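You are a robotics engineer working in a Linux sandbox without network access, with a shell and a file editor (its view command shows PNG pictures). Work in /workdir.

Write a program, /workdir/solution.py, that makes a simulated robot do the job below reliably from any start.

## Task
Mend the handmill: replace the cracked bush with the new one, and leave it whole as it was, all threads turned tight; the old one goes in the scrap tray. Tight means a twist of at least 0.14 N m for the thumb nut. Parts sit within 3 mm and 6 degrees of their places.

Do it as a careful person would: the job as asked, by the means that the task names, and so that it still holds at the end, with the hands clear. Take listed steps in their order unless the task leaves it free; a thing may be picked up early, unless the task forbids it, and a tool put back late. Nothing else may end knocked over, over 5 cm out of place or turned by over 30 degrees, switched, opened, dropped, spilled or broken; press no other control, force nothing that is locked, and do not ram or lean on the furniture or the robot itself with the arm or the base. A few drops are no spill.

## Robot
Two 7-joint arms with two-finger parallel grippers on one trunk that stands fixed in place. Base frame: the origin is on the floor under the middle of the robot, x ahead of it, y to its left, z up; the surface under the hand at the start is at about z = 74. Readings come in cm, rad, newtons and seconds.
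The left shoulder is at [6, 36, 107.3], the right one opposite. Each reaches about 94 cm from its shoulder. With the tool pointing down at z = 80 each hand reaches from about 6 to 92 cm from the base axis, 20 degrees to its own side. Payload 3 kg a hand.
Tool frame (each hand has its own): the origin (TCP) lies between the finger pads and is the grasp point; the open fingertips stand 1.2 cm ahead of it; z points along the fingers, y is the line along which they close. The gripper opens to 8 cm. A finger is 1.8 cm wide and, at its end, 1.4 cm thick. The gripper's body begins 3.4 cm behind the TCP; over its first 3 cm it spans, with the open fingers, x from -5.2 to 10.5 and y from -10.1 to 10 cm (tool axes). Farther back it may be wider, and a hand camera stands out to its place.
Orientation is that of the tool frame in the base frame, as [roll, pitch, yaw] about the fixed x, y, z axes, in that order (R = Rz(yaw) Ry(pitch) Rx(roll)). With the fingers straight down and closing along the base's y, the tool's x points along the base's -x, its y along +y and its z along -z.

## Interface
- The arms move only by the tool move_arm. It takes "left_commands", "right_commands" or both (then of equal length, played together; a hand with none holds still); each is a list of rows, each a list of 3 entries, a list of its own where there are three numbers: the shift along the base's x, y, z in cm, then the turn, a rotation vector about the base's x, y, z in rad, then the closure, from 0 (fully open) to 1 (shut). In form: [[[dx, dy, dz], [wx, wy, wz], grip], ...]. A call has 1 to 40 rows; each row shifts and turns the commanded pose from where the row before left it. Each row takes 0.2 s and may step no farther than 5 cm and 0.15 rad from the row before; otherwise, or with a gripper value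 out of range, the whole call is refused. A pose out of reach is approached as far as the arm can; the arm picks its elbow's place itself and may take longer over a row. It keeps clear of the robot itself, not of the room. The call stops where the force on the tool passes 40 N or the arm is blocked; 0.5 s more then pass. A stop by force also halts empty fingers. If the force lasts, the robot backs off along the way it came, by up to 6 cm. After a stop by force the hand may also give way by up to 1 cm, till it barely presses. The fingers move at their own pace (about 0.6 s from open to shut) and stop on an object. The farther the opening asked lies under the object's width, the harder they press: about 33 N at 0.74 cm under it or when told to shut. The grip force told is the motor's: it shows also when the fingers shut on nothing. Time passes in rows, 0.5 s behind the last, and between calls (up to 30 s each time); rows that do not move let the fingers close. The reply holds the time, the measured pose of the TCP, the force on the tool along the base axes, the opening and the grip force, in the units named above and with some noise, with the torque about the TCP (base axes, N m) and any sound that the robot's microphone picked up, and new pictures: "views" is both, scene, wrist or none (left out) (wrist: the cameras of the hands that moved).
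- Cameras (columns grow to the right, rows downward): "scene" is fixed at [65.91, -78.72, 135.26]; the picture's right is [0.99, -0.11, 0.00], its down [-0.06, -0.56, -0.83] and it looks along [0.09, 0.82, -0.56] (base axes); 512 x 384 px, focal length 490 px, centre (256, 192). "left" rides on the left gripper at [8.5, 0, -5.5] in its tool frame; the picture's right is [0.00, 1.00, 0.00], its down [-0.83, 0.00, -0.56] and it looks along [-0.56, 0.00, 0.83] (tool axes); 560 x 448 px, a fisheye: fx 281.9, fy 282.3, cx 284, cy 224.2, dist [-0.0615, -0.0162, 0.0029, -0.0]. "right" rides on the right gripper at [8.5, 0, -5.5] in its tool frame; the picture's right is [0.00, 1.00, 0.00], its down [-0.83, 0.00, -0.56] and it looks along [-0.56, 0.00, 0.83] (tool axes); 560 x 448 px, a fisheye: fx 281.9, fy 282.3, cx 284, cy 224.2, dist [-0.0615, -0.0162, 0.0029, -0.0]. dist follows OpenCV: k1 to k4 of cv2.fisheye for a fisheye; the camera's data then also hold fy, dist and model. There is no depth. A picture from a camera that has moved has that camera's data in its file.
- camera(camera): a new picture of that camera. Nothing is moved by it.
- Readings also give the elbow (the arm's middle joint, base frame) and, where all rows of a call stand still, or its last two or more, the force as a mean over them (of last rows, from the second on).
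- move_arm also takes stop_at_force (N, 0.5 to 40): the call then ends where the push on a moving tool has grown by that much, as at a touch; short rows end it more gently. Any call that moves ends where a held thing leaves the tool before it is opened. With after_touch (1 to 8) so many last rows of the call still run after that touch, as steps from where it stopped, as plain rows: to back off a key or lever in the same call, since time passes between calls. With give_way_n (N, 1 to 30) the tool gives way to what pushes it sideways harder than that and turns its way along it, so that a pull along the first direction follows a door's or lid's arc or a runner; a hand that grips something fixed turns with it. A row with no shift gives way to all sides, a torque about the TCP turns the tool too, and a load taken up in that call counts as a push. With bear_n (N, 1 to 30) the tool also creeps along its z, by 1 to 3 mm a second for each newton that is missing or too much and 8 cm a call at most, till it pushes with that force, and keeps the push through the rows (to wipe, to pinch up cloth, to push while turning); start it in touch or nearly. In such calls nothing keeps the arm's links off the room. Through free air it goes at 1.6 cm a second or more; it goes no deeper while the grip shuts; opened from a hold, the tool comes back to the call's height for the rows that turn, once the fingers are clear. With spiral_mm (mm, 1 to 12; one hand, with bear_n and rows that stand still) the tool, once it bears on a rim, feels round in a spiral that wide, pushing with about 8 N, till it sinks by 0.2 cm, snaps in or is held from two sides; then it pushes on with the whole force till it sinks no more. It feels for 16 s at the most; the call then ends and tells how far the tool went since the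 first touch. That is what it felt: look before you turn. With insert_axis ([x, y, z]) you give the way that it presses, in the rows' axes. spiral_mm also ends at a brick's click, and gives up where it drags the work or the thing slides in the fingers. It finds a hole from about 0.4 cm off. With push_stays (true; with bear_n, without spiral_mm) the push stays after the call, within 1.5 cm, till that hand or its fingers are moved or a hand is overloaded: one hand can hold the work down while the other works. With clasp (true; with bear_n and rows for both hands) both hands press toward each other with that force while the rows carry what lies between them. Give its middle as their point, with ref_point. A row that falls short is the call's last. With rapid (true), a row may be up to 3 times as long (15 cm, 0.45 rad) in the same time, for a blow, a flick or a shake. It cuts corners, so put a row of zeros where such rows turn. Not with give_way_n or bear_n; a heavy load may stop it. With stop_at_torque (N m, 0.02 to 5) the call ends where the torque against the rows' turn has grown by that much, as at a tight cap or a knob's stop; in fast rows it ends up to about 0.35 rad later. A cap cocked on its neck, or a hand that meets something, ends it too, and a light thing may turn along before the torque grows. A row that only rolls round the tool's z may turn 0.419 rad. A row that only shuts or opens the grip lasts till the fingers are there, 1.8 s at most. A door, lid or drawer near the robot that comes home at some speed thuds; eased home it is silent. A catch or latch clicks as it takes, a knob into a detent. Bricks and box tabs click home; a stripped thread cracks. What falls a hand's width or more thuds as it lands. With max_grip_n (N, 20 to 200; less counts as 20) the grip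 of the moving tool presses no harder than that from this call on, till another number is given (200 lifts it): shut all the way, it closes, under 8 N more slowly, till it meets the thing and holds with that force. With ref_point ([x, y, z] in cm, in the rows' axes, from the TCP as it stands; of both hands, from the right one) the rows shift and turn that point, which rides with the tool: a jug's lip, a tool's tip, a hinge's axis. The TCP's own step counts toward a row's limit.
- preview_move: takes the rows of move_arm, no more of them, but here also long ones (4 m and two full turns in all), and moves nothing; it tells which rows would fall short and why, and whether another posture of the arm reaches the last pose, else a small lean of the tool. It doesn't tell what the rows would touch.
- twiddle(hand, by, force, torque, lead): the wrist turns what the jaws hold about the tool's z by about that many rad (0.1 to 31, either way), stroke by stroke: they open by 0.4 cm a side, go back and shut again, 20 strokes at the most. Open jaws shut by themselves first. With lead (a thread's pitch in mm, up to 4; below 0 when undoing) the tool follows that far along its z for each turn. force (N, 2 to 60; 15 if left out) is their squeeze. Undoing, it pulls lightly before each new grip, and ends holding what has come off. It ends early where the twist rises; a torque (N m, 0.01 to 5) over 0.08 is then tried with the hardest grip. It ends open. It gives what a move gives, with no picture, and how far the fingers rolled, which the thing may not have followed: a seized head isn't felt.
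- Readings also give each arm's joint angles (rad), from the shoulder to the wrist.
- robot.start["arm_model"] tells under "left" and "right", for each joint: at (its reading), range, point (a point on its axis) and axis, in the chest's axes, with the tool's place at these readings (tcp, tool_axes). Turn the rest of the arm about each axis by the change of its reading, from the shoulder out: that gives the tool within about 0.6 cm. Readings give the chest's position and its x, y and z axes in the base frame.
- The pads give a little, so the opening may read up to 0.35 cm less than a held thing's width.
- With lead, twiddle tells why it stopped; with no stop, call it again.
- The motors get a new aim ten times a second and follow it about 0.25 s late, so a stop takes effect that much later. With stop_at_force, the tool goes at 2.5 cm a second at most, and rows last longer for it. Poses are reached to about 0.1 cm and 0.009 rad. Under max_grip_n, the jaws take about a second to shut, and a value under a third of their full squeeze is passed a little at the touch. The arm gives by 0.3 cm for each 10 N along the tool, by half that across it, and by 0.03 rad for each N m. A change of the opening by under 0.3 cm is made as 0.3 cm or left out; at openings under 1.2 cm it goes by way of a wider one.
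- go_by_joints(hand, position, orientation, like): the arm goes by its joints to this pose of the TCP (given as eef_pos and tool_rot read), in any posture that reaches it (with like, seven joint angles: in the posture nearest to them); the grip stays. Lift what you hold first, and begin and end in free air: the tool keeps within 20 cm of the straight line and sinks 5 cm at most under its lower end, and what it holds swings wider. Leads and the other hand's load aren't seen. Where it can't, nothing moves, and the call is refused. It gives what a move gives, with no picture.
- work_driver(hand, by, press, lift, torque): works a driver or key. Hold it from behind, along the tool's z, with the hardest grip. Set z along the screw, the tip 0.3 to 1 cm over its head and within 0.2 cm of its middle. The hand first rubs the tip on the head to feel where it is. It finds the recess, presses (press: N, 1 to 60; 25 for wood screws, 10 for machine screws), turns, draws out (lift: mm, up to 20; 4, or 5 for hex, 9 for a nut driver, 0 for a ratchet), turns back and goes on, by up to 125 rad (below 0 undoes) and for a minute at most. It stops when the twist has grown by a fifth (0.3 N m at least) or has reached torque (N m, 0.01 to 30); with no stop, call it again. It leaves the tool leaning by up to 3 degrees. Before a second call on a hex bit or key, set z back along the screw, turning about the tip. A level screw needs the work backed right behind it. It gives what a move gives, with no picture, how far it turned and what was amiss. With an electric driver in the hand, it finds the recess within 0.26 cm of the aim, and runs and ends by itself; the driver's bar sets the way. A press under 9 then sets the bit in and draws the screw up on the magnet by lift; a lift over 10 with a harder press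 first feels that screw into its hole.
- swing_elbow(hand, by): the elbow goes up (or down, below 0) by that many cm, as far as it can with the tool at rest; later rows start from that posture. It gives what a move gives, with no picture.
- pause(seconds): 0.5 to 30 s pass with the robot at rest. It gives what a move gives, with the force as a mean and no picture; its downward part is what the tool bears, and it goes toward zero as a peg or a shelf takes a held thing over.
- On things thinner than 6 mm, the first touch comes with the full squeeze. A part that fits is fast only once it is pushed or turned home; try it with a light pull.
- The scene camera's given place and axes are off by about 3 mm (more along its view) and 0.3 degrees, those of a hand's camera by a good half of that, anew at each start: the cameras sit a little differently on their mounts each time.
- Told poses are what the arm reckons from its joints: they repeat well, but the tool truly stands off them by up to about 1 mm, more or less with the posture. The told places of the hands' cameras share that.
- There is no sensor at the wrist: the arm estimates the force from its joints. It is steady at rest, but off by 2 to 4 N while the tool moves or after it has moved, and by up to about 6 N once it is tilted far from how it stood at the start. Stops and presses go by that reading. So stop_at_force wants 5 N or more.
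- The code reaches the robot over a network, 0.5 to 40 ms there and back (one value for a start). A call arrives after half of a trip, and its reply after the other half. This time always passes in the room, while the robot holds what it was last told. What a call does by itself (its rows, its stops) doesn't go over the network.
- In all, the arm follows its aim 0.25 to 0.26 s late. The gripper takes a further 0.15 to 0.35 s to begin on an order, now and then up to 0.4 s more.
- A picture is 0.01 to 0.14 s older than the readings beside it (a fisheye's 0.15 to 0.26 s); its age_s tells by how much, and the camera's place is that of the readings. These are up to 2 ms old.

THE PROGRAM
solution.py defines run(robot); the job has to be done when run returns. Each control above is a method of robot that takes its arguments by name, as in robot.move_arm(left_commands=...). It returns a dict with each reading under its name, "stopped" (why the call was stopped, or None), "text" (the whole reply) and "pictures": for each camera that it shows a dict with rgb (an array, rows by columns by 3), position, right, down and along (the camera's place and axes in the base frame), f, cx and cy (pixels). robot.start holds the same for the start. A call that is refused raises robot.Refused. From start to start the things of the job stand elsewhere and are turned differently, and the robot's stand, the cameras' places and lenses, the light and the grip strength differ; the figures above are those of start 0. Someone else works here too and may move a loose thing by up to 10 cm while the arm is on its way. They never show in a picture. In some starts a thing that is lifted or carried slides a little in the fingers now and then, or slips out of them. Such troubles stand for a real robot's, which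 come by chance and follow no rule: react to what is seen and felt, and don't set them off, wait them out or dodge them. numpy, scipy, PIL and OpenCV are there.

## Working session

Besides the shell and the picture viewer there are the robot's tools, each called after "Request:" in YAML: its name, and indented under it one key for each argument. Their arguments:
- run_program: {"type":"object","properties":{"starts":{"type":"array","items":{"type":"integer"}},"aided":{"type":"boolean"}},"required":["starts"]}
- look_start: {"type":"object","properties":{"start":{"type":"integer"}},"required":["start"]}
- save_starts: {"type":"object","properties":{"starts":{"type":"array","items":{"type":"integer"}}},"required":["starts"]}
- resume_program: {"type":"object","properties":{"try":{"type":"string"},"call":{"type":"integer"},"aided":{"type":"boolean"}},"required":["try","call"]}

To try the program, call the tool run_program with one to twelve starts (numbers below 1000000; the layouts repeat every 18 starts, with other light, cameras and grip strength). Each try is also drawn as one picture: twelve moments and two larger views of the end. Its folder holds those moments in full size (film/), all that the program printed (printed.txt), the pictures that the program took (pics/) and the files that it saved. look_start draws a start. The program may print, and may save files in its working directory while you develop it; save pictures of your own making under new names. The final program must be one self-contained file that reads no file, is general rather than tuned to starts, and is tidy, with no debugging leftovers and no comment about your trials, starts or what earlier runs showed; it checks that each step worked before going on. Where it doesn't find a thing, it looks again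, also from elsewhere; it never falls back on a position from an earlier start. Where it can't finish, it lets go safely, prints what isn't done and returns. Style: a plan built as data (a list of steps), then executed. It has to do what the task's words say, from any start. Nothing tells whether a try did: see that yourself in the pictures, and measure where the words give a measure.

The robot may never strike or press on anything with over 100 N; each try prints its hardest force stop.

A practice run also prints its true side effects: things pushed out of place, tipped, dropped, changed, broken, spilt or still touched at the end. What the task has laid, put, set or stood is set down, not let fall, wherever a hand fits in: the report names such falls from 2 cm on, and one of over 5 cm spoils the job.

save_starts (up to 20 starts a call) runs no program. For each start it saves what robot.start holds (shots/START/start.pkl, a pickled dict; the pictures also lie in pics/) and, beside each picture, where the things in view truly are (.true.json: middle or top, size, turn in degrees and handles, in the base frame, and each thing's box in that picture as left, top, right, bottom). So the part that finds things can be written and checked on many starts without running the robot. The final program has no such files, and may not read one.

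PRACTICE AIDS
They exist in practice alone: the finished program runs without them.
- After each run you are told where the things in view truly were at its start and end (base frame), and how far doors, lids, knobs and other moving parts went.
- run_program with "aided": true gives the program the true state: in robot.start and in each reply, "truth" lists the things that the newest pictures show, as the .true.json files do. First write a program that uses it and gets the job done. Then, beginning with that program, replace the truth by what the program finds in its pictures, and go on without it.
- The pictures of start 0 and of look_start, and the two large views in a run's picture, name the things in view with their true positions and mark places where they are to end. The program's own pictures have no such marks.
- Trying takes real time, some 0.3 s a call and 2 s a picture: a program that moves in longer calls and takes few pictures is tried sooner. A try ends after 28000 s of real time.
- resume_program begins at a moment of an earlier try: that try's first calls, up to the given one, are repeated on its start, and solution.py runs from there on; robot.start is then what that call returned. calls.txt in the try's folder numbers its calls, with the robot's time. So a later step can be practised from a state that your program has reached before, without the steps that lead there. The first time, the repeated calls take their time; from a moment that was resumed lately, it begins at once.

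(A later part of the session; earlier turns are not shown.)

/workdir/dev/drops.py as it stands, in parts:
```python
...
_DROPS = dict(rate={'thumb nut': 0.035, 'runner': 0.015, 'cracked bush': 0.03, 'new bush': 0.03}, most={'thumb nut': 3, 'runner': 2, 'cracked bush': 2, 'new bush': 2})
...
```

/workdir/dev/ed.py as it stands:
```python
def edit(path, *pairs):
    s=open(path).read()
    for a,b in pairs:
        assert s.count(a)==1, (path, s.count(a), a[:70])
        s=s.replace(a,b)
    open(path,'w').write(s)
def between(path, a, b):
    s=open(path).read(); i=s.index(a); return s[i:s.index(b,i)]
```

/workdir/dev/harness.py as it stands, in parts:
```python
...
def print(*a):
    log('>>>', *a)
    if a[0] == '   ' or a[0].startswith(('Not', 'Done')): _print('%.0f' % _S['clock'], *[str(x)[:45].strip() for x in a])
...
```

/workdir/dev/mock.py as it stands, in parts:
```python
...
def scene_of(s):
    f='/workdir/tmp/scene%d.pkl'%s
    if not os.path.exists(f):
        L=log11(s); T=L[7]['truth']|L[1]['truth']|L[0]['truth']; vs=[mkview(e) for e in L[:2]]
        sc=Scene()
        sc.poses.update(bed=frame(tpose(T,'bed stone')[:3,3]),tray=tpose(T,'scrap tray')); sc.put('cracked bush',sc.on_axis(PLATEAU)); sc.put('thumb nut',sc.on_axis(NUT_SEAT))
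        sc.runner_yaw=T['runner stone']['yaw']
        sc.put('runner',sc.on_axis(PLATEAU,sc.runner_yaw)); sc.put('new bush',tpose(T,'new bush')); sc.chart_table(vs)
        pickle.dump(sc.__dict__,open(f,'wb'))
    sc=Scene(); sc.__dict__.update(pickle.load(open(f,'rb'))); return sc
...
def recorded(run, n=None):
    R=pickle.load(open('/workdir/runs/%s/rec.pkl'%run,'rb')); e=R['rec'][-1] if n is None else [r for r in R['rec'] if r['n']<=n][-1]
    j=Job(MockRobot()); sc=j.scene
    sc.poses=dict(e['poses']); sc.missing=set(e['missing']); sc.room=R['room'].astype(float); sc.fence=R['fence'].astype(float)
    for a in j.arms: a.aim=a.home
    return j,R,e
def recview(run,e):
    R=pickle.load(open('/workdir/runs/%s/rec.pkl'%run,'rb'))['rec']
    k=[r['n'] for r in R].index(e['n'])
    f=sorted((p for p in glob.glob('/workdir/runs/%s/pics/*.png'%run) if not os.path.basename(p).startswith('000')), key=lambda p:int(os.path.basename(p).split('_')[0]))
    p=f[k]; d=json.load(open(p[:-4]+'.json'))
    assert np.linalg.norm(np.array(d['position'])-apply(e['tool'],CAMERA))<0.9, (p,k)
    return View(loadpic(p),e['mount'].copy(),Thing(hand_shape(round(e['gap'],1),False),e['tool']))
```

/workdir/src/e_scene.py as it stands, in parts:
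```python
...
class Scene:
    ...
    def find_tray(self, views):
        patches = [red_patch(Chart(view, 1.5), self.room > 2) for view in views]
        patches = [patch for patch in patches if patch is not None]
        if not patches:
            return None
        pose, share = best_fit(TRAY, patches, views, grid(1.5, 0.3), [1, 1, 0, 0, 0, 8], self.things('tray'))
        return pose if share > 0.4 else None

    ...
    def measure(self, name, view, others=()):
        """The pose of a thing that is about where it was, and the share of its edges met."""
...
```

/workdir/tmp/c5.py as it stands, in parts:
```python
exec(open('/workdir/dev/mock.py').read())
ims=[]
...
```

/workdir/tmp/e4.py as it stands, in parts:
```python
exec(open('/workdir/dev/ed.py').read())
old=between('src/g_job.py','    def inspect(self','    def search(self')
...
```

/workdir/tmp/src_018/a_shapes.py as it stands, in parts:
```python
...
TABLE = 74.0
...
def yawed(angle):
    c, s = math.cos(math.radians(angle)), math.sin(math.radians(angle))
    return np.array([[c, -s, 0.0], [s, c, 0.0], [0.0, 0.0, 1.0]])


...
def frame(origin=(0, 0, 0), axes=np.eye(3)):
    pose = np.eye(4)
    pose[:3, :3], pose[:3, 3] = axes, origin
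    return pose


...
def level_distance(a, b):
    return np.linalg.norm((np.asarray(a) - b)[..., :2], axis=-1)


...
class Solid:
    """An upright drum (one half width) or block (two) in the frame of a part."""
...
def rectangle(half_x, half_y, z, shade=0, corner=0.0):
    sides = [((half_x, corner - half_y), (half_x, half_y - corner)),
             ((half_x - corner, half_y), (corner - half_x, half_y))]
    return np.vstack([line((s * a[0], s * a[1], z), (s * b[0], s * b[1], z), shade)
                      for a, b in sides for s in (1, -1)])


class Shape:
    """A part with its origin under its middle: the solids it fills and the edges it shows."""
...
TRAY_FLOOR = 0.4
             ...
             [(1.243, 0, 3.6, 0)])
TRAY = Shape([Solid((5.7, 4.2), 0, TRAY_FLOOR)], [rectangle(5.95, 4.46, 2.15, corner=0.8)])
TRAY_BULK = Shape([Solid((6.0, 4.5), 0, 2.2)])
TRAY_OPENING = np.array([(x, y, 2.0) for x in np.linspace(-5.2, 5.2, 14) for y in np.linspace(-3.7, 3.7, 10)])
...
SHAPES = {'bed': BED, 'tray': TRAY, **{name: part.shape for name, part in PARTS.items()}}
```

View /workdir/tmp/c5.png

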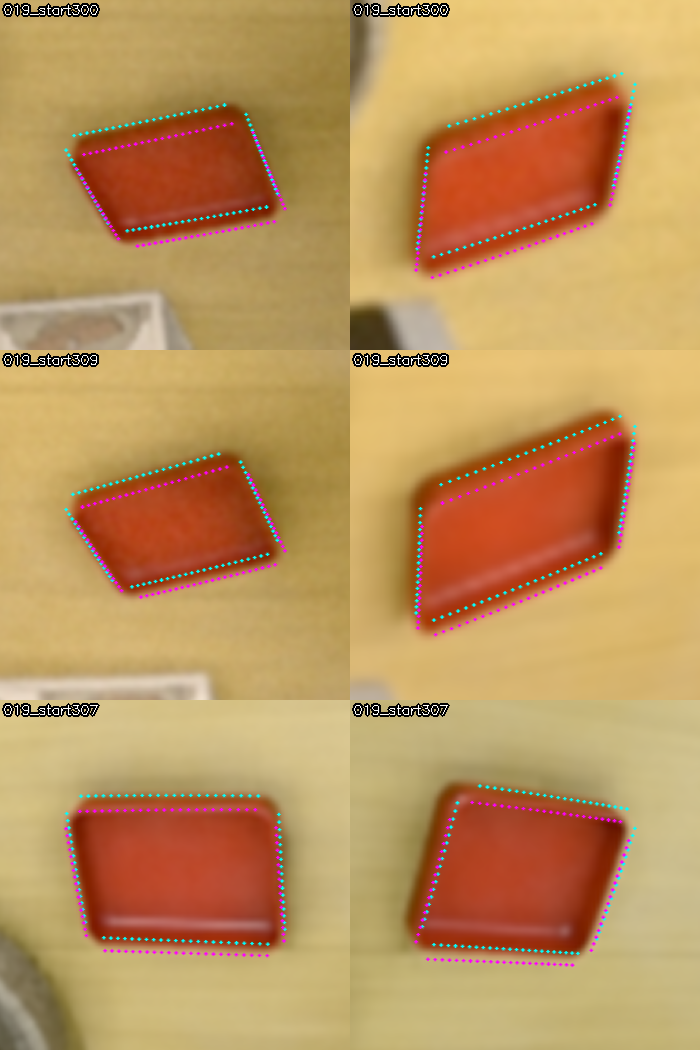

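```bash
cd /workdir && cat > tmp/c6.py <<'E'
exec(open('/workdir/dev/mock.py').read())
runs=[f.split('/')[1] for f in sorted(glob.glob('runs/01[3459]_*/rec.pkl'))]
data=[]
for run in runs:
    try:
        j,R,e=recorded(run,12)
        ts=[e['truth']['scrap tray'] for e in R['rec'][:5] if 'scrap tray' in e['truth']]
        if not ts: continue
        close=[(recview(run,e),e) for e in R['rec'][2:] if 'scrap tray' in e['truth'] and 'tray' in e['poses'] and level_distance(e['tool'][:3,3],e['poses']['tray'][:3,3])<24][:3]
        data.append((run,j,[recview(run,e) for e in R['rec'][:2]],ts[0],close))
    except Exception as x: print(run,repr(x)[:60])
print(len(data))
for foot in (None,(5.9,4.4,0.1),(5.7,4.2,0.0),(5.8,4.3,0.0)):
    TRAY=SHAPES['tray']=Shape([Solid(foot[:2] if foot else (5.7,4.2),0,TRAY_FLOOR)],[rectangle(5.95,4.46,2.15,corner=0.8)]+([rectangle(*foot,corner=0.8)] if foot else []))
    errs=[];e2=[]
    for run,j,views,t,close in data:
        p=j.scene.find_tray(views); errs.append(9 if p is None else np.linalg.norm(p[:2,3]-t['centre'][:2]))
        for v,e in close:
            keep=j.scene.poses; j.scene.poses=dict(e['poses']); t2=e['truth']['scrap tray']
            j.scene.poses['tray']=frame([t2['centre'][0]+0.4,t2['centre'][1]-0.3,TABLE],yawed(t2['yaw']))
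            p,q=j.scene.measure('tray',v); e2.append(np.linalg.norm(p[:2,3]-t2['centre'][:2])); j.scene.poses=keep
    print(foot,'find mean %.2f max %.2f'%(np.mean(errs),np.max(errs)),'measure n%d mean %.2f max %.2f'%(len(e2),np.mean(e2),np.max(e2)))
E
OMP_NUM_THREADS=1 python3 tmp/c6.py
```

```text
40
None find mean 0.51 max 1.56 measure n101 mean 0.45 max 1.35
(5.9, 4.4, 0.1) find mean 0.27 max 0.62 measure n101 mean 0.34 max 1.34
(5.7, 4.2, 0.0) find mean 0.29 max 0.55 measure n101 mean 0.32 max 1.35
(5.8, 4.3, 0.0) find mean 0.26 max 0.61 measure n101 mean 0.34 max 1.46
```

```bash
cd /workdir && cat > tmp/e5.py <<'E'
exec(open('/workdir/dev/ed.py').read())
edit('src/a_shapes.py',("TRAY = Shape([Solid((5.7, 4.2), 0, TRAY_FLOOR)], [rectangle(5.95, 4.46, 2.15, corner=0.8)])",
"TRAY = Shape([Solid((5.7, 4.2), 0, TRAY_FLOOR)],\n             [rectangle(5.95, 4.46, 2.15, corner=0.8), rectangle(5.7, 4.2, 0, corner=0.8)])"))
E
python3 tmp/e5.py; cat > dev/nutdrops.py <<'E'
_DROPS.update(rate={'thumb nut': 0.07, 'runner': 0.004, 'cracked bush': 0.012, 'new bush': 0.012}, most={'thumb nut': 3, 'runner': 1, 'cracked bush': 1, 'new bush': 1}, seed=5)
E
./build.sh dev dev/drops.py dev/nutdrops.py
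```

```text
1881 solution.py
```

Request:
run_program:
  starts: [207,310,311,312,313,314,315,316,317,318,319,320]
  aided: true

```text
start 207: the program ran to its end; ended at 857 s after 359 calls; force stops 0; side effects: none; picture: runs/020_start207/film.png
truly, at the start (base frame, cm): bed stone middle [75.6, -11.3, 79.6], turned -111.0 degrees; new bush middle [82.9, -28.3, 75.8], turned -155.0 degrees; runner stone middle [75.6, -11.3, 84.5], turned 39.0 degrees; thumb nut middle [75.6, -11.3, 84.9], turned -111.0 degrees; cracked bush middle [75.6, -11.3, 80.8], turned -111.0 degrees; scrap tray top [80.4, 16.6, 74.4], turned -85.0 degrees; scrap tray middle [80.4, 16.6, 75.1], turned -85.0 degrees
truly, at the end (base frame, cm): bed stone middle [75.6, -11.3, 79.6], turned -111.0 degrees; new bush middle [75.6, -11.4, 80.8], turned -149.0 degrees; runner stone middle [75.6, -11.4, 84.5], turned 39.0 degrees; thumb nut middle [75.6, -11.3, 84.9], turned 33.0 degrees; cracked bush middle [80.6, 16.6, 76.2], turned -94.0 degrees; scrap tray top [80.4, 16.6, 74.4], turned -85.0 degrees
306  the new bush slipped out of the fingers
409  the thumb nut is not where it was
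458  the thumb nut slipped out of the fingers
503  the thumb nut slipped out of the fingers
574  the thumb nut slipped out of the fingers
620  the thumb nut slipped out of the fingers
857 Done: the handmill is mended.

start 310: the program ran to its end; ended at 754 s after 301 calls; force stops 0; side effects: none; picture: runs/020_start310/film.png
truly, at the start (base frame, cm): bed stone middle [75.2, -1.4, 79.6], turned -123.0 degrees; new bush middle [74.5, -21.4, 75.8], turned -21.0 degrees; runner stone middle [75.2, -1.4, 84.5], turned 27.0 degrees; thumb nut middle [75.2, -1.4, 84.9], turned -123.0 degrees; cracked bush middle [75.2, -1.4, 80.8], turned -123.0 degrees; scrap tray top [72.9, 23.0, 74.4], turned -124.0 degrees; scrap tray middle [72.9, 23.0, 75.1], turned -124.0 degrees
truly, at the end (base frame, cm): bed stone middle [75.2, -1.4, 79.6], turned -123.0 degrees; new bush middle [75.2, -1.5, 80.8], turned -9.0 degrees; runner stone middle [75.2, -1.5, 84.5], turned 28.0 degrees; thumb nut middle [75.2, -1.4, 84.9], turned 160.0 degrees; cracked bush middle [72.8, 23.1, 76.2], turned -104.0 degrees; scrap tray top [72.9, 23.0, 74.4], turned -124.0 degrees
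186  the thumb nut slipped out of the fingers
237  the thumb nut slipped out of the fingers
290  the thumb nut slipped out of the fingers
754 Done: the handmill is mended.

start 311: the program ran to its end; ended at 652 s after 165 calls; force stops 0; side effects: none; picture: runs/020_start311/film.png
truly, at the start (base frame, cm): bed stone middle [64.3, 5.1, 79.6], turned -96.0 degrees; new bush middle [80.7, 4.8, 75.8], turned 137.0 degrees; runner stone middle [64.3, 5.2, 84.5], turned 54.0 degrees; thumb nut middle [64.3, 5.1, 84.9], turned -96.0 degrees; cracked bush middle [64.3, 5.1, 80.8], turned -96.0 degrees; scrap tray top [78.0, 24.3, 74.4], turned -78.0 degrees; scrap tray middle [78.0, 24.3, 75.1], turned -78.0 degrees
truly, at the end (base frame, cm): bed stone middle [64.3, 5.2, 79.6], turned -96.0 degrees; new bush middle [80.7, 4.8, 75.8], turned 137.0 degrees; runner stone middle [64.3, 5.2, 84.5], turned 54.0 degrees; thumb nut middle [95.2, -13.4, 75.0], turned 114.0 degrees; cracked bush middle [64.3, 5.2, 80.8], turned -96.0 degrees; scrap tray top [78.0, 24.3, 74.4], turned -78.0 degrees
200  the thumb nut slipped out of the fingers
346  the thumb nut slipped out of the fingers
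400  no hand can take the thumb nut
448  no hand can take the thumb nut
496  no hand can take the thumb nut
544  no hand can take the thumb nut
595  no hand can take the thumb nut
644  no hand can take the thumb nut
652 Not done: lay the thumb nut aside; lift off the runner;

start 312: the program ran to its end; ended at 699 s after 272 calls; force stops 0; side effects: none; picture: runs/020_start312/film.png
truly, at the start (base frame, cm): bed stone middle [71.3, -0.1, 79.6], turned -107.0 degrees; new bush middle [74.1, -19.0, 75.8], turned -119.0 degrees; runner stone middle [71.3, -0.1, 84.5], turned 43.0 degrees; thumb nut middle [71.3, -0.1, 84.9], turned -107.0 degrees; cracked bush middle [71.3, -0.1, 80.8], turned -107.0 degrees; scrap tray top [68.9, 23.5, 74.4], turned -61.0 degrees; scrap tray middle [68.9, 23.5, 75.1], turned -61.0 degrees
truly, at the end (base frame, cm): bed stone middle [71.2, -0.2, 79.6], turned -107.0 degrees; new bush middle [71.2, -0.2, 80.8], turned -154.0 degrees; runner stone middle [71.3, -0.2, 84.5], turned 42.0 degrees; thumb nut middle [71.2, -0.2, 84.9], turned -22.0 degrees; cracked bush middle [68.7, 23.4, 76.2], turned -87.0 degrees; scrap tray top [68.9, 23.5, 74.4], turned -61.0 degrees
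192  the thumb nut slipped out of the fingers
346  the new bush slipped out of the fingers
462  the thumb nut slipped out of the fingers
699 Done: the handmill is mended.

start 313: the program ran to its end; ended at 560 s after 215 calls; force stops 0; side effects: none; picture: runs/020_start313/film.png
truly, at the start (base frame, cm): bed stone middle [76.7, -5.9, 79.6], turned -126.0 degrees; new bush middle [78.1, -22.3, 75.8], turned 40.0 degrees; runner stone middle [76.7, -5.9, 84.5], turned 24.0 degrees; thumb nut middle [76.7, -5.9, 84.9], turned -126.0 degrees; cracked bush middle [76.7, -5.9, 80.8], turned -126.0 degrees; scrap tray top [90.3, 16.1, 74.4], turned -58.0 degrees
truly, at the end (base frame, cm): bed stone middle [76.5, -5.8, 79.6], turned -126.0 degrees; runner stone middle [76.6, -5.9, 84.5], turned 24.0 degrees; thumb nut middle [76.5, -5.8, 84.9], turned -32.0 degrees; cracked bush middle [89.3, 17.5, 76.2], turned -108.0 degrees; scrap tray top [90.3, 16.1, 74.4], turned -58.0 degrees
560 Done: the handmill is mended.

start 314: the program ran to its end; ended at 2361 s after 577 calls; force stops 0; side effects: quern nut on the floor; picture: runs/020_start314/film.png
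truly, at the start (base frame, cm): bed stone middle [67.0, -11.8, 79.6], turned -90.0 degrees; new bush middle [80.4, -18.6, 75.8], turned -111.0 degrees; runner stone middle [67.0, -11.8, 84.5], turned 60.0 degrees; thumb nut middle [67.0, -11.8, 84.9], turned -90.0 degrees; cracked bush middle [67.0, -11.8, 80.8], turned -90.0 degrees; scrap tray top [72.2, 6.5, 74.4], turned -114.0 degrees; scrap tray middle [72.2, 6.5, 75.1], turned -114.0 degrees
truly, at the end (base frame, cm): bed stone middle [67.1, -11.9, 79.6], turned -90.0 degrees; new bush middle [80.4, -18.6, 75.8], turned -111.0 degrees; runner stone middle [67.1, -11.9, 84.5], turned 60.0 degrees; cracked bush middle [67.1, -11.9, 80.8], turned -90.0 degrees; scrap tray top [72.2, 6.5, 74.4], turned -114.0 degrees
186  the thumb nut slipped out of the fingers
478  the thumb nut is nowhere to be seen
873  the thumb nut is not where it was
1194  the thumb nut is not where it was
1536  the thumb nut is nowhere to be seen
1812  the thumb nut is nowhere to be seen
2047  the thumb nut is nowhere to be seen
2354  the thumb nut is not where it was
2361 Not done: lay the thumb nut aside; lift off the runner;

start 315: the program ran to its end; ended at 734 s after 293 calls; force stops 0; side effects: none; picture: runs/020_start315/film.png
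truly, at the start (base frame, cm): bed stone middle [75.6, -11.3, 79.6], turned -111.0 degrees; new bush middle [82.8, -28.3, 75.8], turned -155.0 degrees; runner stone middle [75.6, -11.3, 84.5], turned 39.0 degrees; thumb nut middle [75.6, -11.3, 84.9], turned -111.0 degrees; cracked bush middle [75.6, -11.3, 80.8], turned -111.0 degrees; scrap tray top [80.4, 16.6, 74.4], turned -85.0 degrees; scrap tray middle [80.4, 16.6, 75.1], turned -85.0 degrees
truly, at the end (base frame, cm): bed stone middle [75.6, -11.3, 79.6], turned -111.0 degrees; new bush middle [75.6, -11.4, 80.8], turned -168.0 degrees; runner stone middle [75.5, -11.3, 84.5], turned 39.0 degrees; thumb nut middle [75.6, -11.3, 84.9], turned -29.0 degrees; cracked bush middle [80.6, 16.4, 76.2], turned -95.0 degrees; scrap tray top [80.4, 16.6, 74.4], turned -85.0 degrees
305  the new bush slipped out of the fingers
415  the thumb nut slipped out of the fingers
462  the thumb nut slipped out of the fingers
512  the thumb nut slipped out of the fingers
734 Done: the handmill is mended.

start 316: the program ran to its end; ended at 888 s after 346 calls; force stops 0; side effects: none; picture: runs/020_start316/film.png
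truly, at the start (base frame, cm): bed stone middle [67.8, -0.4, 79.6], turned -119.0 degrees; new bush middle [87.4, 7.0, 75.8], turned 152.0 degrees; runner stone middle [67.8, -0.4, 84.5], turned 31.0 degrees; thumb nut middle [67.8, -0.4, 84.9], turned -119.0 degrees; cracked bush middle [67.8, -0.4, 80.8], turned -119.0 degrees; scrap tray top [71.8, 20.4, 74.4], turned -74.0 degrees; scrap tray middle [71.8, 20.4, 75.1], turned -74.0 degrees
truly, at the end (base frame, cm): bed stone middle [67.7, -0.4, 79.6], turned -119.0 degrees; new bush middle [67.8, -0.3, 80.8], turned -89.0 degrees; runner stone middle [67.8, -0.3, 84.5], turned 31.0 degrees; thumb nut middle [67.7, -0.4, 84.9], turned 105.0 degrees; cracked bush middle [71.7, 20.3, 76.2], turned -107.0 degrees; scrap tray top [71.8, 20.4, 74.4], turned -74.0 degrees
214  the thumb nut slipped out of the fingers
263  the thumb nut slipped out of the fingers
332  the thumb nut slipped out of the fingers
454  the runner slipped out of the fingers
618  the runner slipped out of the fingers
888 Done: the handmill is mended.

start 317: the program ran to its end; ended at 379 s after 121 calls; force stops 0; side effects: none; picture: runs/020_start317/film.png
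truly, at the start (base frame, cm): bed stone middle [74.6, -5.8, 79.6], turned -79.0 degrees; new bush middle [60.1, -25.6, 75.8], turned 116.0 degrees; runner stone middle [74.6, -5.8, 84.5], turned 71.0 degrees; thumb nut middle [74.6, -5.8, 84.9], turned -79.0 degrees; cracked bush middle [74.6, -5.8, 80.8], turned -79.0 degrees; scrap tray top [79.2, 15.3, 74.4], turned -115.0 degrees; scrap tray middle [79.2, 15.3, 75.1], turned -115.0 degrees
truly, at the end (base frame, cm): bed stone middle [74.6, -5.8, 79.6], turned -79.0 degrees; new bush middle [60.1, -25.6, 75.8], turned 116.0 degrees; runner stone middle [74.6, -5.8, 84.5], turned 71.0 degrees; thumb nut middle [63.0, 15.8, 75.0], turned 26.0 degrees; cracked bush middle [74.6, -5.8, 80.8], turned -79.0 degrees; scrap tray top [79.2, 15.3, 74.4], turned -115.0 degrees
188  the thumb nut slipped out of the fingers
234  the thumb nut slipped out of the fingers
305  the thumb nut slipped out of the fingers
364  the left hand was stopped on its way: the arm
365  the left hand was stopped on its way: the arm
366  the left hand was stopped on its way: the arm
367  the left hand was stopped on its way: the arm
368  the left hand was stopped on its way: the arm
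369  the left hand was stopped on its way: the arm
379 Not done: lay the thumb nut aside; lift off the runner;

start 318: the program ran to its end; ended at 749 s after 277 calls; force stops 0; side effects: none; picture: runs/020_start318/film.png
truly, at the start (base frame, cm): bed stone middle [78.0, -6.5, 79.6], turned -117.0 degrees; new bush middle [58.9, -18.6, 75.8], turned 97.0 degrees; runner stone middle [78.0, -6.5, 84.5], turned 33.0 degrees; thumb nut middle [78.0, -6.5, 84.9], turned -117.0 degrees; cracked bush middle [78.0, -6.5, 80.8], turned -117.0 degrees; scrap tray top [87.7, 15.2, 74.4], turned -74.0 degrees; scrap tray middle [87.7, 15.2, 75.1], turned -74.0 degrees
truly, at the end (base frame, cm): bed stone middle [77.9, -6.4, 79.6], turned -117.0 degrees; new bush middle [77.9, -6.4, 80.8], turned 103.0 degrees; runner stone middle [78.0, -6.4, 84.5], turned 33.0 degrees; thumb nut middle [77.9, -6.4, 84.9], turned 164.0 degrees; cracked bush middle [87.4, 17.0, 76.2], turned -100.0 degrees; scrap tray top [87.7, 15.2, 74.4], turned -74.0 degrees
189  the thumb nut slipped out of the fingers
240  the thumb nut slipped out of the fingers
296  the thumb nut slipped out of the fingers
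749 Done: the handmill is mended.

start 319: the program ran to its end; ended at 799 s after 318 calls; force stops 0; side effects: none; picture: runs/020_start319/film.png
truly, at the start (base frame, cm): bed stone middle [72.3, -15.6, 79.6], turned -83.0 degrees; new bush middle [63.9, -35.0, 75.8], turned 105.0 degrees; runner stone middle [72.3, -15.6, 84.5], turned 67.0 degrees; thumb nut middle [72.3, -15.6, 84.9], turned -83.0 degrees; cracked bush middle [72.3, -15.6, 80.8], turned -83.0 degrees; scrap tray top [81.3, 6.8, 74.4], turned -103.0 degrees
truly, at the end (base frame, cm): bed stone middle [72.4, -15.6, 79.6], turned -83.0 degrees; new bush middle [72.4, -15.6, 80.8], turned 84.0 degrees; runner stone middle [72.5, -15.6, 84.5], turned 67.0 degrees; thumb nut middle [72.4, -15.6, 84.9], turned 28.0 degrees; cracked bush middle [80.9, 4.9, 76.2], turned 125.0 degrees; scrap tray top [81.3, 6.8, 74.4], turned -103.0 degrees
188  the thumb nut slipped out of the fingers
235  the thumb nut slipped out of the fingers
284  the thumb nut slipped out of the fingers
438  the new bush slipped out of the fingers
538  the runner slipped out of the fingers
799 Done: the handmill is mended.

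start 320: the program ran to its end; ended at 933 s after 370 calls; force stops 0; side effects: none; picture: runs/020_start320/film.png
truly, at the start (base frame, cm): bed stone middle [75.9, -8.8, 79.6], turned -76.0 degrees; new bush middle [85.8, -30.1, 75.8], turned 127.0 degrees; runner stone middle [75.9, -8.8, 84.5], turned 74.0 degrees; thumb nut middle [75.9, -8.8, 84.9], turned -76.0 degrees; cracked bush middle [75.9, -8.8, 80.8], turned -76.0 degrees; scrap tray top [69.3, 19.9, 74.4], turned -106.0 degrees; scrap tray middle [69.3, 19.9, 75.1], turned -106.0 degrees
truly, at the end (base frame, cm): bed stone middle [76.0, -8.8, 79.6], turned -76.0 degrees; new bush middle [75.9, -8.8, 80.8], turned 148.0 degrees; runner stone middle [75.9, -8.8, 84.5], turned 74.0 degrees; thumb nut middle [76.0, -8.8, 84.9], turned 155.0 degrees; cracked bush middle [69.0, 17.9, 76.2], turned 79.0 degrees; scrap tray top [69.3, 19.9, 74.4], turned -106.0 degrees
227  the thumb nut slipped out of the fingers
275  the thumb nut slipped out of the fingers
323  the thumb nut slipped out of the fingers
366  the thumb nut slipped out of the fingers
459  the runner slipped out of the fingers
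546  the left hand met something on its way down
554  the left hand met something on its way down
563  the left hand met something on its way down
566  the runner is not where it was
933 Done: the handmill is mended.
```

```bash
cd /workdir; echo 311; grep -v "     mv" runs/020_start311/log.txt | awk '$1>190 && $1<402' | grep -v "route\|spots" | cut -c1-210; echo 317; awk '$1>345 && $1<367' runs/020_start317/log.txt | cut -c1-260; echo 314;  grep -v "     mv" runs/020_start314/log.txt | awk '$1>180 && $1<880' | grep -v "route\|spots" | cut -c1-130 | grep -v "q0.[0-3]"
```

```text
311
 195.0 #41 >>> lay the thumb nut aside
 195.0 #41 put_down thumb nut table [62. 35. 74.] lean 0
 199.5 #44 INJECTED drop thumb nut [63.87 11.98 90.9 ] off axis 6.8
 199.5 #44 >>>     the thumb nut slipped out of the fingers
 228.4 #53 identify thumb nut at [78.5 17.  75.5] q0.41 est [78.41 19.19 75.81] lean 63.4 yaw -75 | err [14.21 11.49 -8.39] tilt 1 yaw 26.0 (1.9s)
 228.4 #53 identify thumb nut at [73.5  6.5 75.5] q0.46 est [72.94  6.89 79.59] lean 88.9 yaw 166 | err [ 8.74 -0.81 -4.61] tilt 1 yaw 26.0 (4.3s)
 228.4 #53 is_credible NO 
 248.0 #57 identify thumb nut at [72.5 10.  75.5] q0.44 est [71.87 10.35 80.2 ] lean 87.6 yaw 31 | err [ 7.67  2.65 -4.  ] tilt 1 yaw 26.0 (4.2s)
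 266.8 #61 identify thumb nut at [72.5 20.  75.5] q0.26 est [72.91 21.37 75.79] lean 56.4 yaw 15 | err [ 8.71 13.67 -8.41] tilt 1 yaw 26.0 (2.0s)
 266.8 #61 identify thumb nut at [77.5 16.5 75.5] q0.30 est [77.11 16.75 75.34] lean 99.7 yaw -77 | err [12.91  9.05 -8.86] tilt 1 yaw 26.0 (2.0s)
 280.9 #65 identify thumb nut at [65.  11.  80.5] q0.39 est [63.8   9.81 85.19] lean 60.1 yaw 150 | err [-0.4   2.11  0.99] tilt 1 yaw 26.0 (9.1s)
 314.7 #75 identify thumb nut at [63.5  8.  84.7] q0.90 est [64.25  7.67 84.24] lean 1.4 yaw 0 | err [ 0.05 -0.03  0.04] tilt 1 yaw 26.0 (3.8s)
 327.4 #77 choose ('right', '[64.14  7.6  85.34] yaw 45 slant 12 camdown cost 23') (3.4s)
 334.1 #80 measure bed q0.80 est [64.59  5.39 79.6 ] lean 0.0 yaw 0 | err [0.29 0.19 0.  ] tilt 0 yaw -96.0 
 334.1 #80 measure new bush q0.87 est [80.94  5.   75.8 ] lean 0.0 yaw -0 | err [0.24 0.2  0.  ] tilt 0 yaw 137.0 
 334.1 #80 measure thumb nut q0.87 est [64.41  7.78 84.25] lean 0.0 yaw 0 | err [0.21 0.08 0.05] tilt 1 yaw 26.0 
 341.6 #85 put_down thumb nut table [ 74. -15.  74.] lean 0
 346.3 #88 INJECTED drop thumb nut [67.02  1.57 88.38] off axis 4.5
 346.3 #88 >>>     the thumb nut slipped out of the fingers
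 383.6 #99 identify thumb nut at [ 95.  -13.5  75.5] q0.58 est [ 95.68 -13.36  74.98] lean 179.0 yaw -180 | err [ 0.48  0.04 -0.02] tilt 180 yaw 114.0 (1.1s)
 399.7 #103 identify thumb nut at [ 95.68 -13.36  74.61] q0.68 est [ 95.35 -13.46  75.19] lean 178.0 yaw -180 | err [ 0.15 -0.06  0.19] tilt 180 yaw 114.0 (1.4s)
 399.7 #103 choose None 
 399.7 #103 choose None 
 399.7 #103 >>>     no hand can take the thumb nut
317
 348.2 #101      mv l 21  [66.91, 10.0, 92.82] F [-0.3, -1.6, 0.4] Tz 0.05 gap 0.0  
 349.3 #102      mv l 1  [66.92, 10.03, 92.97] F [-0.8, -0.5, 0.4] Tz 0.1 gap 4.19  
 350.2 #103      mv l 2 {'views': 'wrist'} [66.92, 10.03, 92.97] F [-0.7, -0.8, 0.5] Tz 0.09 gap 4.19  
 350.2 #103 measure bed q0.70 est [74.53 -5.73 79.6 ] lean 0.0 yaw 0 | err [-0.07  0.07  0.  ] tilt 0 yaw -79.0 
 351.8 #104      mv l 5  [66.95, 10.06, 82.41] F [0.1, -1.2, -1.4] Tz 0.16 gap 4.19  
 352.7 #105      mv l 2 {'views': 'wrist'} [66.94, 10.05, 82.42] F [0.2, -1.3, -1.7] Tz 0.15 gap 4.19  
 352.7 #105 measure thumb nut q0.68 est [66.82  9.78 74.96] lean 178.0 yaw -180 | err [-0.08 -0.12 -0.04] tilt 180 yaw 9.0 
 353.4 #106      mv l 1  [66.98, 9.85, 82.36] F [-0.9, -1.5, -1.4] Tz 0.03 gap 4.19  
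 354.3 #107      mv l 2  [66.84, 9.83, 80.31] F [-1.3, -1.5, -0.7] Tz 0.15 gap 4.19  
 356.6 #108      mv l 9 {'stop_at_force': 10} [66.87, 9.83, 75.83] F [0.2, -1.7, -1.7] Tz 0.23 gap 4.19  
 357.3 #109      mv l 1  [66.98, 9.93, 75.84] F [-1.6, -0.9, -1.2] Tz 0.25 gap 4.19  
 358.0 #110      mv l 1  [66.88, 9.87, 75.84] F [-1.1, -1.3, -0.1] Tz 0.25 gap 4.19  
 359.2 #111      mv l 1  [66.87, 9.87, 75.83] F [-0.4, -1.0, -0.5] Tz 0.27 gap 2.78  
 359.2 #111 put_down thumb nut table [61.32 16.54 75.77] lean 100
 359.2 #111 route left to [61.13 16.6  78.87] yaw -19 slant 52 top 78.9 q [ 2.59 -1.4  -2.03] 
 363.5 #112      mv l 21  [61.58, 15.98, 78.82] F [-0.2, -1.6, -2.3] Tz 0.3 gap 2.78  ['left hand out of reach, approached as far as the arm can: row 18 (row 18: joint 1, 2 at its end (1 is at the shoulder); short by 0.3 cm and 0.105 rad)']
 363.5 #112 >>>     the left hand was stopped on its way: the arm fell short
 363.5 #112 put_down thumb nut table [61.32 16.54 75.77] lean 100
 363.5 #112 route left to [61.13 16.6  78.87] yaw -19 slant 52 top 78.9 q [ 2.85 -1.72 -1.55] 
 364.7 #113      mv l 6  [61.55, 16.08, 78.84] F [0.3, -0.8, -0.9] Tz 0.27 gap 2.78  ['left hand out of reach, approached as far as the arm can: row 3 (row 3: joint 1 at its end (1 is at the shoulder); short by 0.2 cm and 0.105 rad)']
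 364.7 #113 >>>     the left hand was stopped on its way: the arm fell short
 364.7 #113 put_down thumb nut table [61.32 16.54 75.77] lean 100
 364.7 #113 route left to [61.13 16.6  78.87] yaw -19 slant 52 top 78.9 q [ 2.86 -1.67 -1.63] 
 365.9 #114      mv l 6  [61.41, 16.27, 78.85] F [-0.6, -1.7, -3.3] Tz 0.2 gap 2.78  ['left hand out of reach, approached as far as the arm can: row 3 (row 3: joint 1, 2 at its end (1 is at the shoulder); short by 0.1 cm and 0.087 rad)']
 365.9 #114 >>>     the left hand was stopped on its way: the arm fell short
 365.9 #114 put_down thumb nut table [61.32 16.54 75.77] lean 100
 365.9 #114 route left to [61.13 16.6  78.87] yaw -19 slant 52 top 78.9 q [ 2.86 -1.72 -1.56] 
314
 182.0 #37 >>> lay the thumb nut aside
 182.0 #37 put_down thumb nut table [ 75.99 -33.    74.01] lean 0
 186.1 #40 INJECTED drop thumb nut [ 69.35 -17.22  85.49] off axis 5.7
 186.1 #40 >>>     the thumb nut slipped out of the fingers
 209.3 #49 identify thumb nut at [ 66.5 -14.   84.7] q0.46 est [ 67.41 -13.41  85.27] lean 56.3 yaw 60 | err [-51.59  83.59  84.27
 232.2 #54 identify thumb nut at [ 67.57 -13.15  85.48] q0.53 est [ 66.48 -12.1   84.68] lean 63.8 yaw 60 | err [-52.52  84.9   83
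 248.0 #58 identify thumb nut at [ 76.  -16.   75.5] q0.45 est [ 76.21 -14.12  75.35] lean 57.2 yaw -15 | err [-42.79  82.88  74.3
 275.3 #64 identify thumb nut at [ 76.5  -14.21  75.55] q0.45 est [ 74.83 -12.91  79.69] lean 60.2 yaw -30 | err [-44.17  84.09  7
 293.6 #68 identify thumb nut at [ 76.5 -15.5  75.5] q0.44 est [ 75.09 -13.8   75.43] lean 93.7 yaw 163 | err [-43.91  83.2   74.4
 310.9 #72 identify thumb nut at [ 70.07 -18.98  79.7 ] q0.65 est [ 70.88 -19.    75.43] lean 86.4 yaw 136 | err [-48.12  78.    7
 310.9 #72 is_credible NO 
 310.9 #72 identify thumb nut at [ 75.5 -19.   75.5] q0.47 est [ 73.71 -19.14  75.4 ] lean 56.4 yaw -60 | err [-45.29  77.86  74.4
 332.9 #77 identify thumb nut at [ 73.88 -19.4   75.6 ] q0.43 est [ 73.16 -18.09  79.74] lean 57.2 yaw -45 | err [-45.84  78.91  7
 378.7 #90 identify thumb nut at [ 76.  -16.5  75.5] q0.63 est [ 74.58 -15.97  75.37] lean 52.8 yaw 135 | err [-44.42  81.03  74.3
 378.7 #90 is_credible NO 
 403.3 #94 identify thumb nut at [77.5  4.5 75.5] q0.45 est [75.6   5.34 75.79] lean 59.7 yaw -15 | err [-43.4  102.34  74.79] til
 423.1 #98 identify thumb nut at [75.89  5.21 75.98] q0.48 est [76.51  6.76 75.41] lean 55.3 yaw -30 | err [-42.49 103.76  74.41] 
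 423.1 #98 identify thumb nut at [71.5 -4.  75.5] q0.44 est [71.2  -5.27 79.91] lean 137.0 yaw -120 | err [-47.8   91.73  78.91] t
 478.1 #114 identify thumb nut at [69.   0.  75.5] q0.45 est [68.31  0.74 75.33] lean 62.2 yaw 59 | err [-50.69  97.74  74.33] til
 478.1 #114 >>>     the thumb nut is nowhere to be seen
 505.3 #122 identify thumb nut at [ 76.  -17.   75.5] q0.42 est [ 76.32 -17.68  80.  ] lean 134.4 yaw 150 | err [-42.68  79.32  79
 526.2 #126 identify thumb nut at [ 66.5 -14.   84.7] q0.51 est [ 67.86 -13.18  84.61] lean 56.3 yaw 60 | err [-51.14  83.82  83.6
 544.1 #130 identify thumb nut at [ 68.02 -12.91  84.81] q0.49 est [ 68.68 -11.51  85.23] lean 90.4 yaw 30 | err [-50.32  85.49  8
 561.1 #134 identify thumb nut at [ 76.5 -15.5  75.5] q0.46 est [ 75.05 -14.2   75.44] lean 91.7 yaw 165 | err [-43.95  82.8   74.
 561.1 #134 is_credible NO 
 609.5 #148 UNWIND right [-0.333, -0.639, 0.093, 2.646, 0.059, 1.133, -0.281] [40.0, -44.01, 108.02] None
 615.2 #150 identify thumb nut at [70.  -2.5 75.5] q0.51 est [68.92 -4.17 75.36] lean 55.2 yaw 45 | err [-50.08  92.83  74.36] til
 615.2 #150 is_credible NO 
 634.6 #154 identify thumb nut at [77.5  4.5 75.5] q0.50 est [77.74  6.07 75.48] lean 63.8 yaw 150 | err [-41.26 103.07  74.48] ti
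 656.7 #159 identify thumb nut at [77.45  6.22 75.64] q0.45 est [76.83  8.06 75.52] lean 61.8 yaw -14 | err [-42.17 105.06  74.52]
 679.3 #166 UNWIND right [-0.333, -0.637, 0.093, 2.646, 0.063, 1.134, -0.281] [40.0, -43.98, 108.0] None
 691.1 #170 identify thumb nut at [ 76.5 -15.5  75.5] q0.51 est [ 74.82 -14.82  75.45] lean 95.2 yaw 151 | err [-44.18  82.18  74.
 691.1 #170 is_credible NO 
 720.2 #174 identify thumb nut at [ 60.5 -19.5  75.5] q0.42 est [ 60.19 -18.31  75.39] lean 60.6 yaw -135 | err [-58.81  78.69  74
 746.3 #178 identify thumb nut at [ 75.5 -17.5  75.5] q0.51 est [ 74.89 -17.2   75.46] lean 62.5 yaw -45 | err [-44.11  79.8   74.
 767.3 #183 identify thumb nut at [ 75.13 -17.42  75.63] q0.52 est [ 73.83 -16.83  75.38] lean 90.8 yaw -14 | err [-45.17  80.17  
 787.3 #187 UNWIND left [-0.274, -0.637, 0.037, 2.648, 0.026, 1.129, -0.255] [39.98, 44.05, 108.0] None
 797.8 #191 UNWIND right [-0.333, -0.639, 0.091, 2.649, 0.066, 1.127, -0.29] [40.0, -44.0, 107.96] None
 809.5 #195 identify thumb nut at [71.  -1.  75.5] q0.44 est [72.3   0.99 75.87] lean 95.3 yaw 64 | err [-46.7   97.99  74.87] til
 824.1 #199 identify thumb nut at [66.   7.5 75.5] q0.47 est [67.33  7.6  75.39] lean 55.1 yaw -30 | err [-51.67 104.6   74.39] ti
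 843.1 #203 identify thumb nut at [67.61  7.47 75.6 ] q0.51 est [68.2   5.77 75.77] lean 61.2 yaw 150 | err [-50.8  102.77  74.77]
 843.1 #203 identify thumb nut at [68.5  0.  75.5] q0.49 est [69.26  2.04 75.36] lean 60.8 yaw -120 | err [-49.74  99.04  74.36] t
 865.2 #208 identify thumb nut at [69.13  1.75 75.54] q0.42 est [68.02  2.93 75.5 ] lean 90.3 yaw -109 | err [-50.98  99.93  74.5 
 865.2 #209 choose ('left', '[ 68.04 -12.88  85.81] yaw -120 slant 2 camdown cost 16') (1.1s)
 873.2 #212 measure bed q0.56 est [ 67.01 -12.09  79.6 ] lean 0.0 yaw 0 | err [-0.09 -0.19  0.  ] tilt 0 yaw -90.0 
 873.2 #212 measure new bush q0.87 est [ 80.14 -18.65  75.8 ] lean 0.0 yaw 0 | err [-0.26 -0.05  0.  ] tilt 0 yaw -111.0 
 873.2 #212 >>>     the thumb nut is not where it was
```

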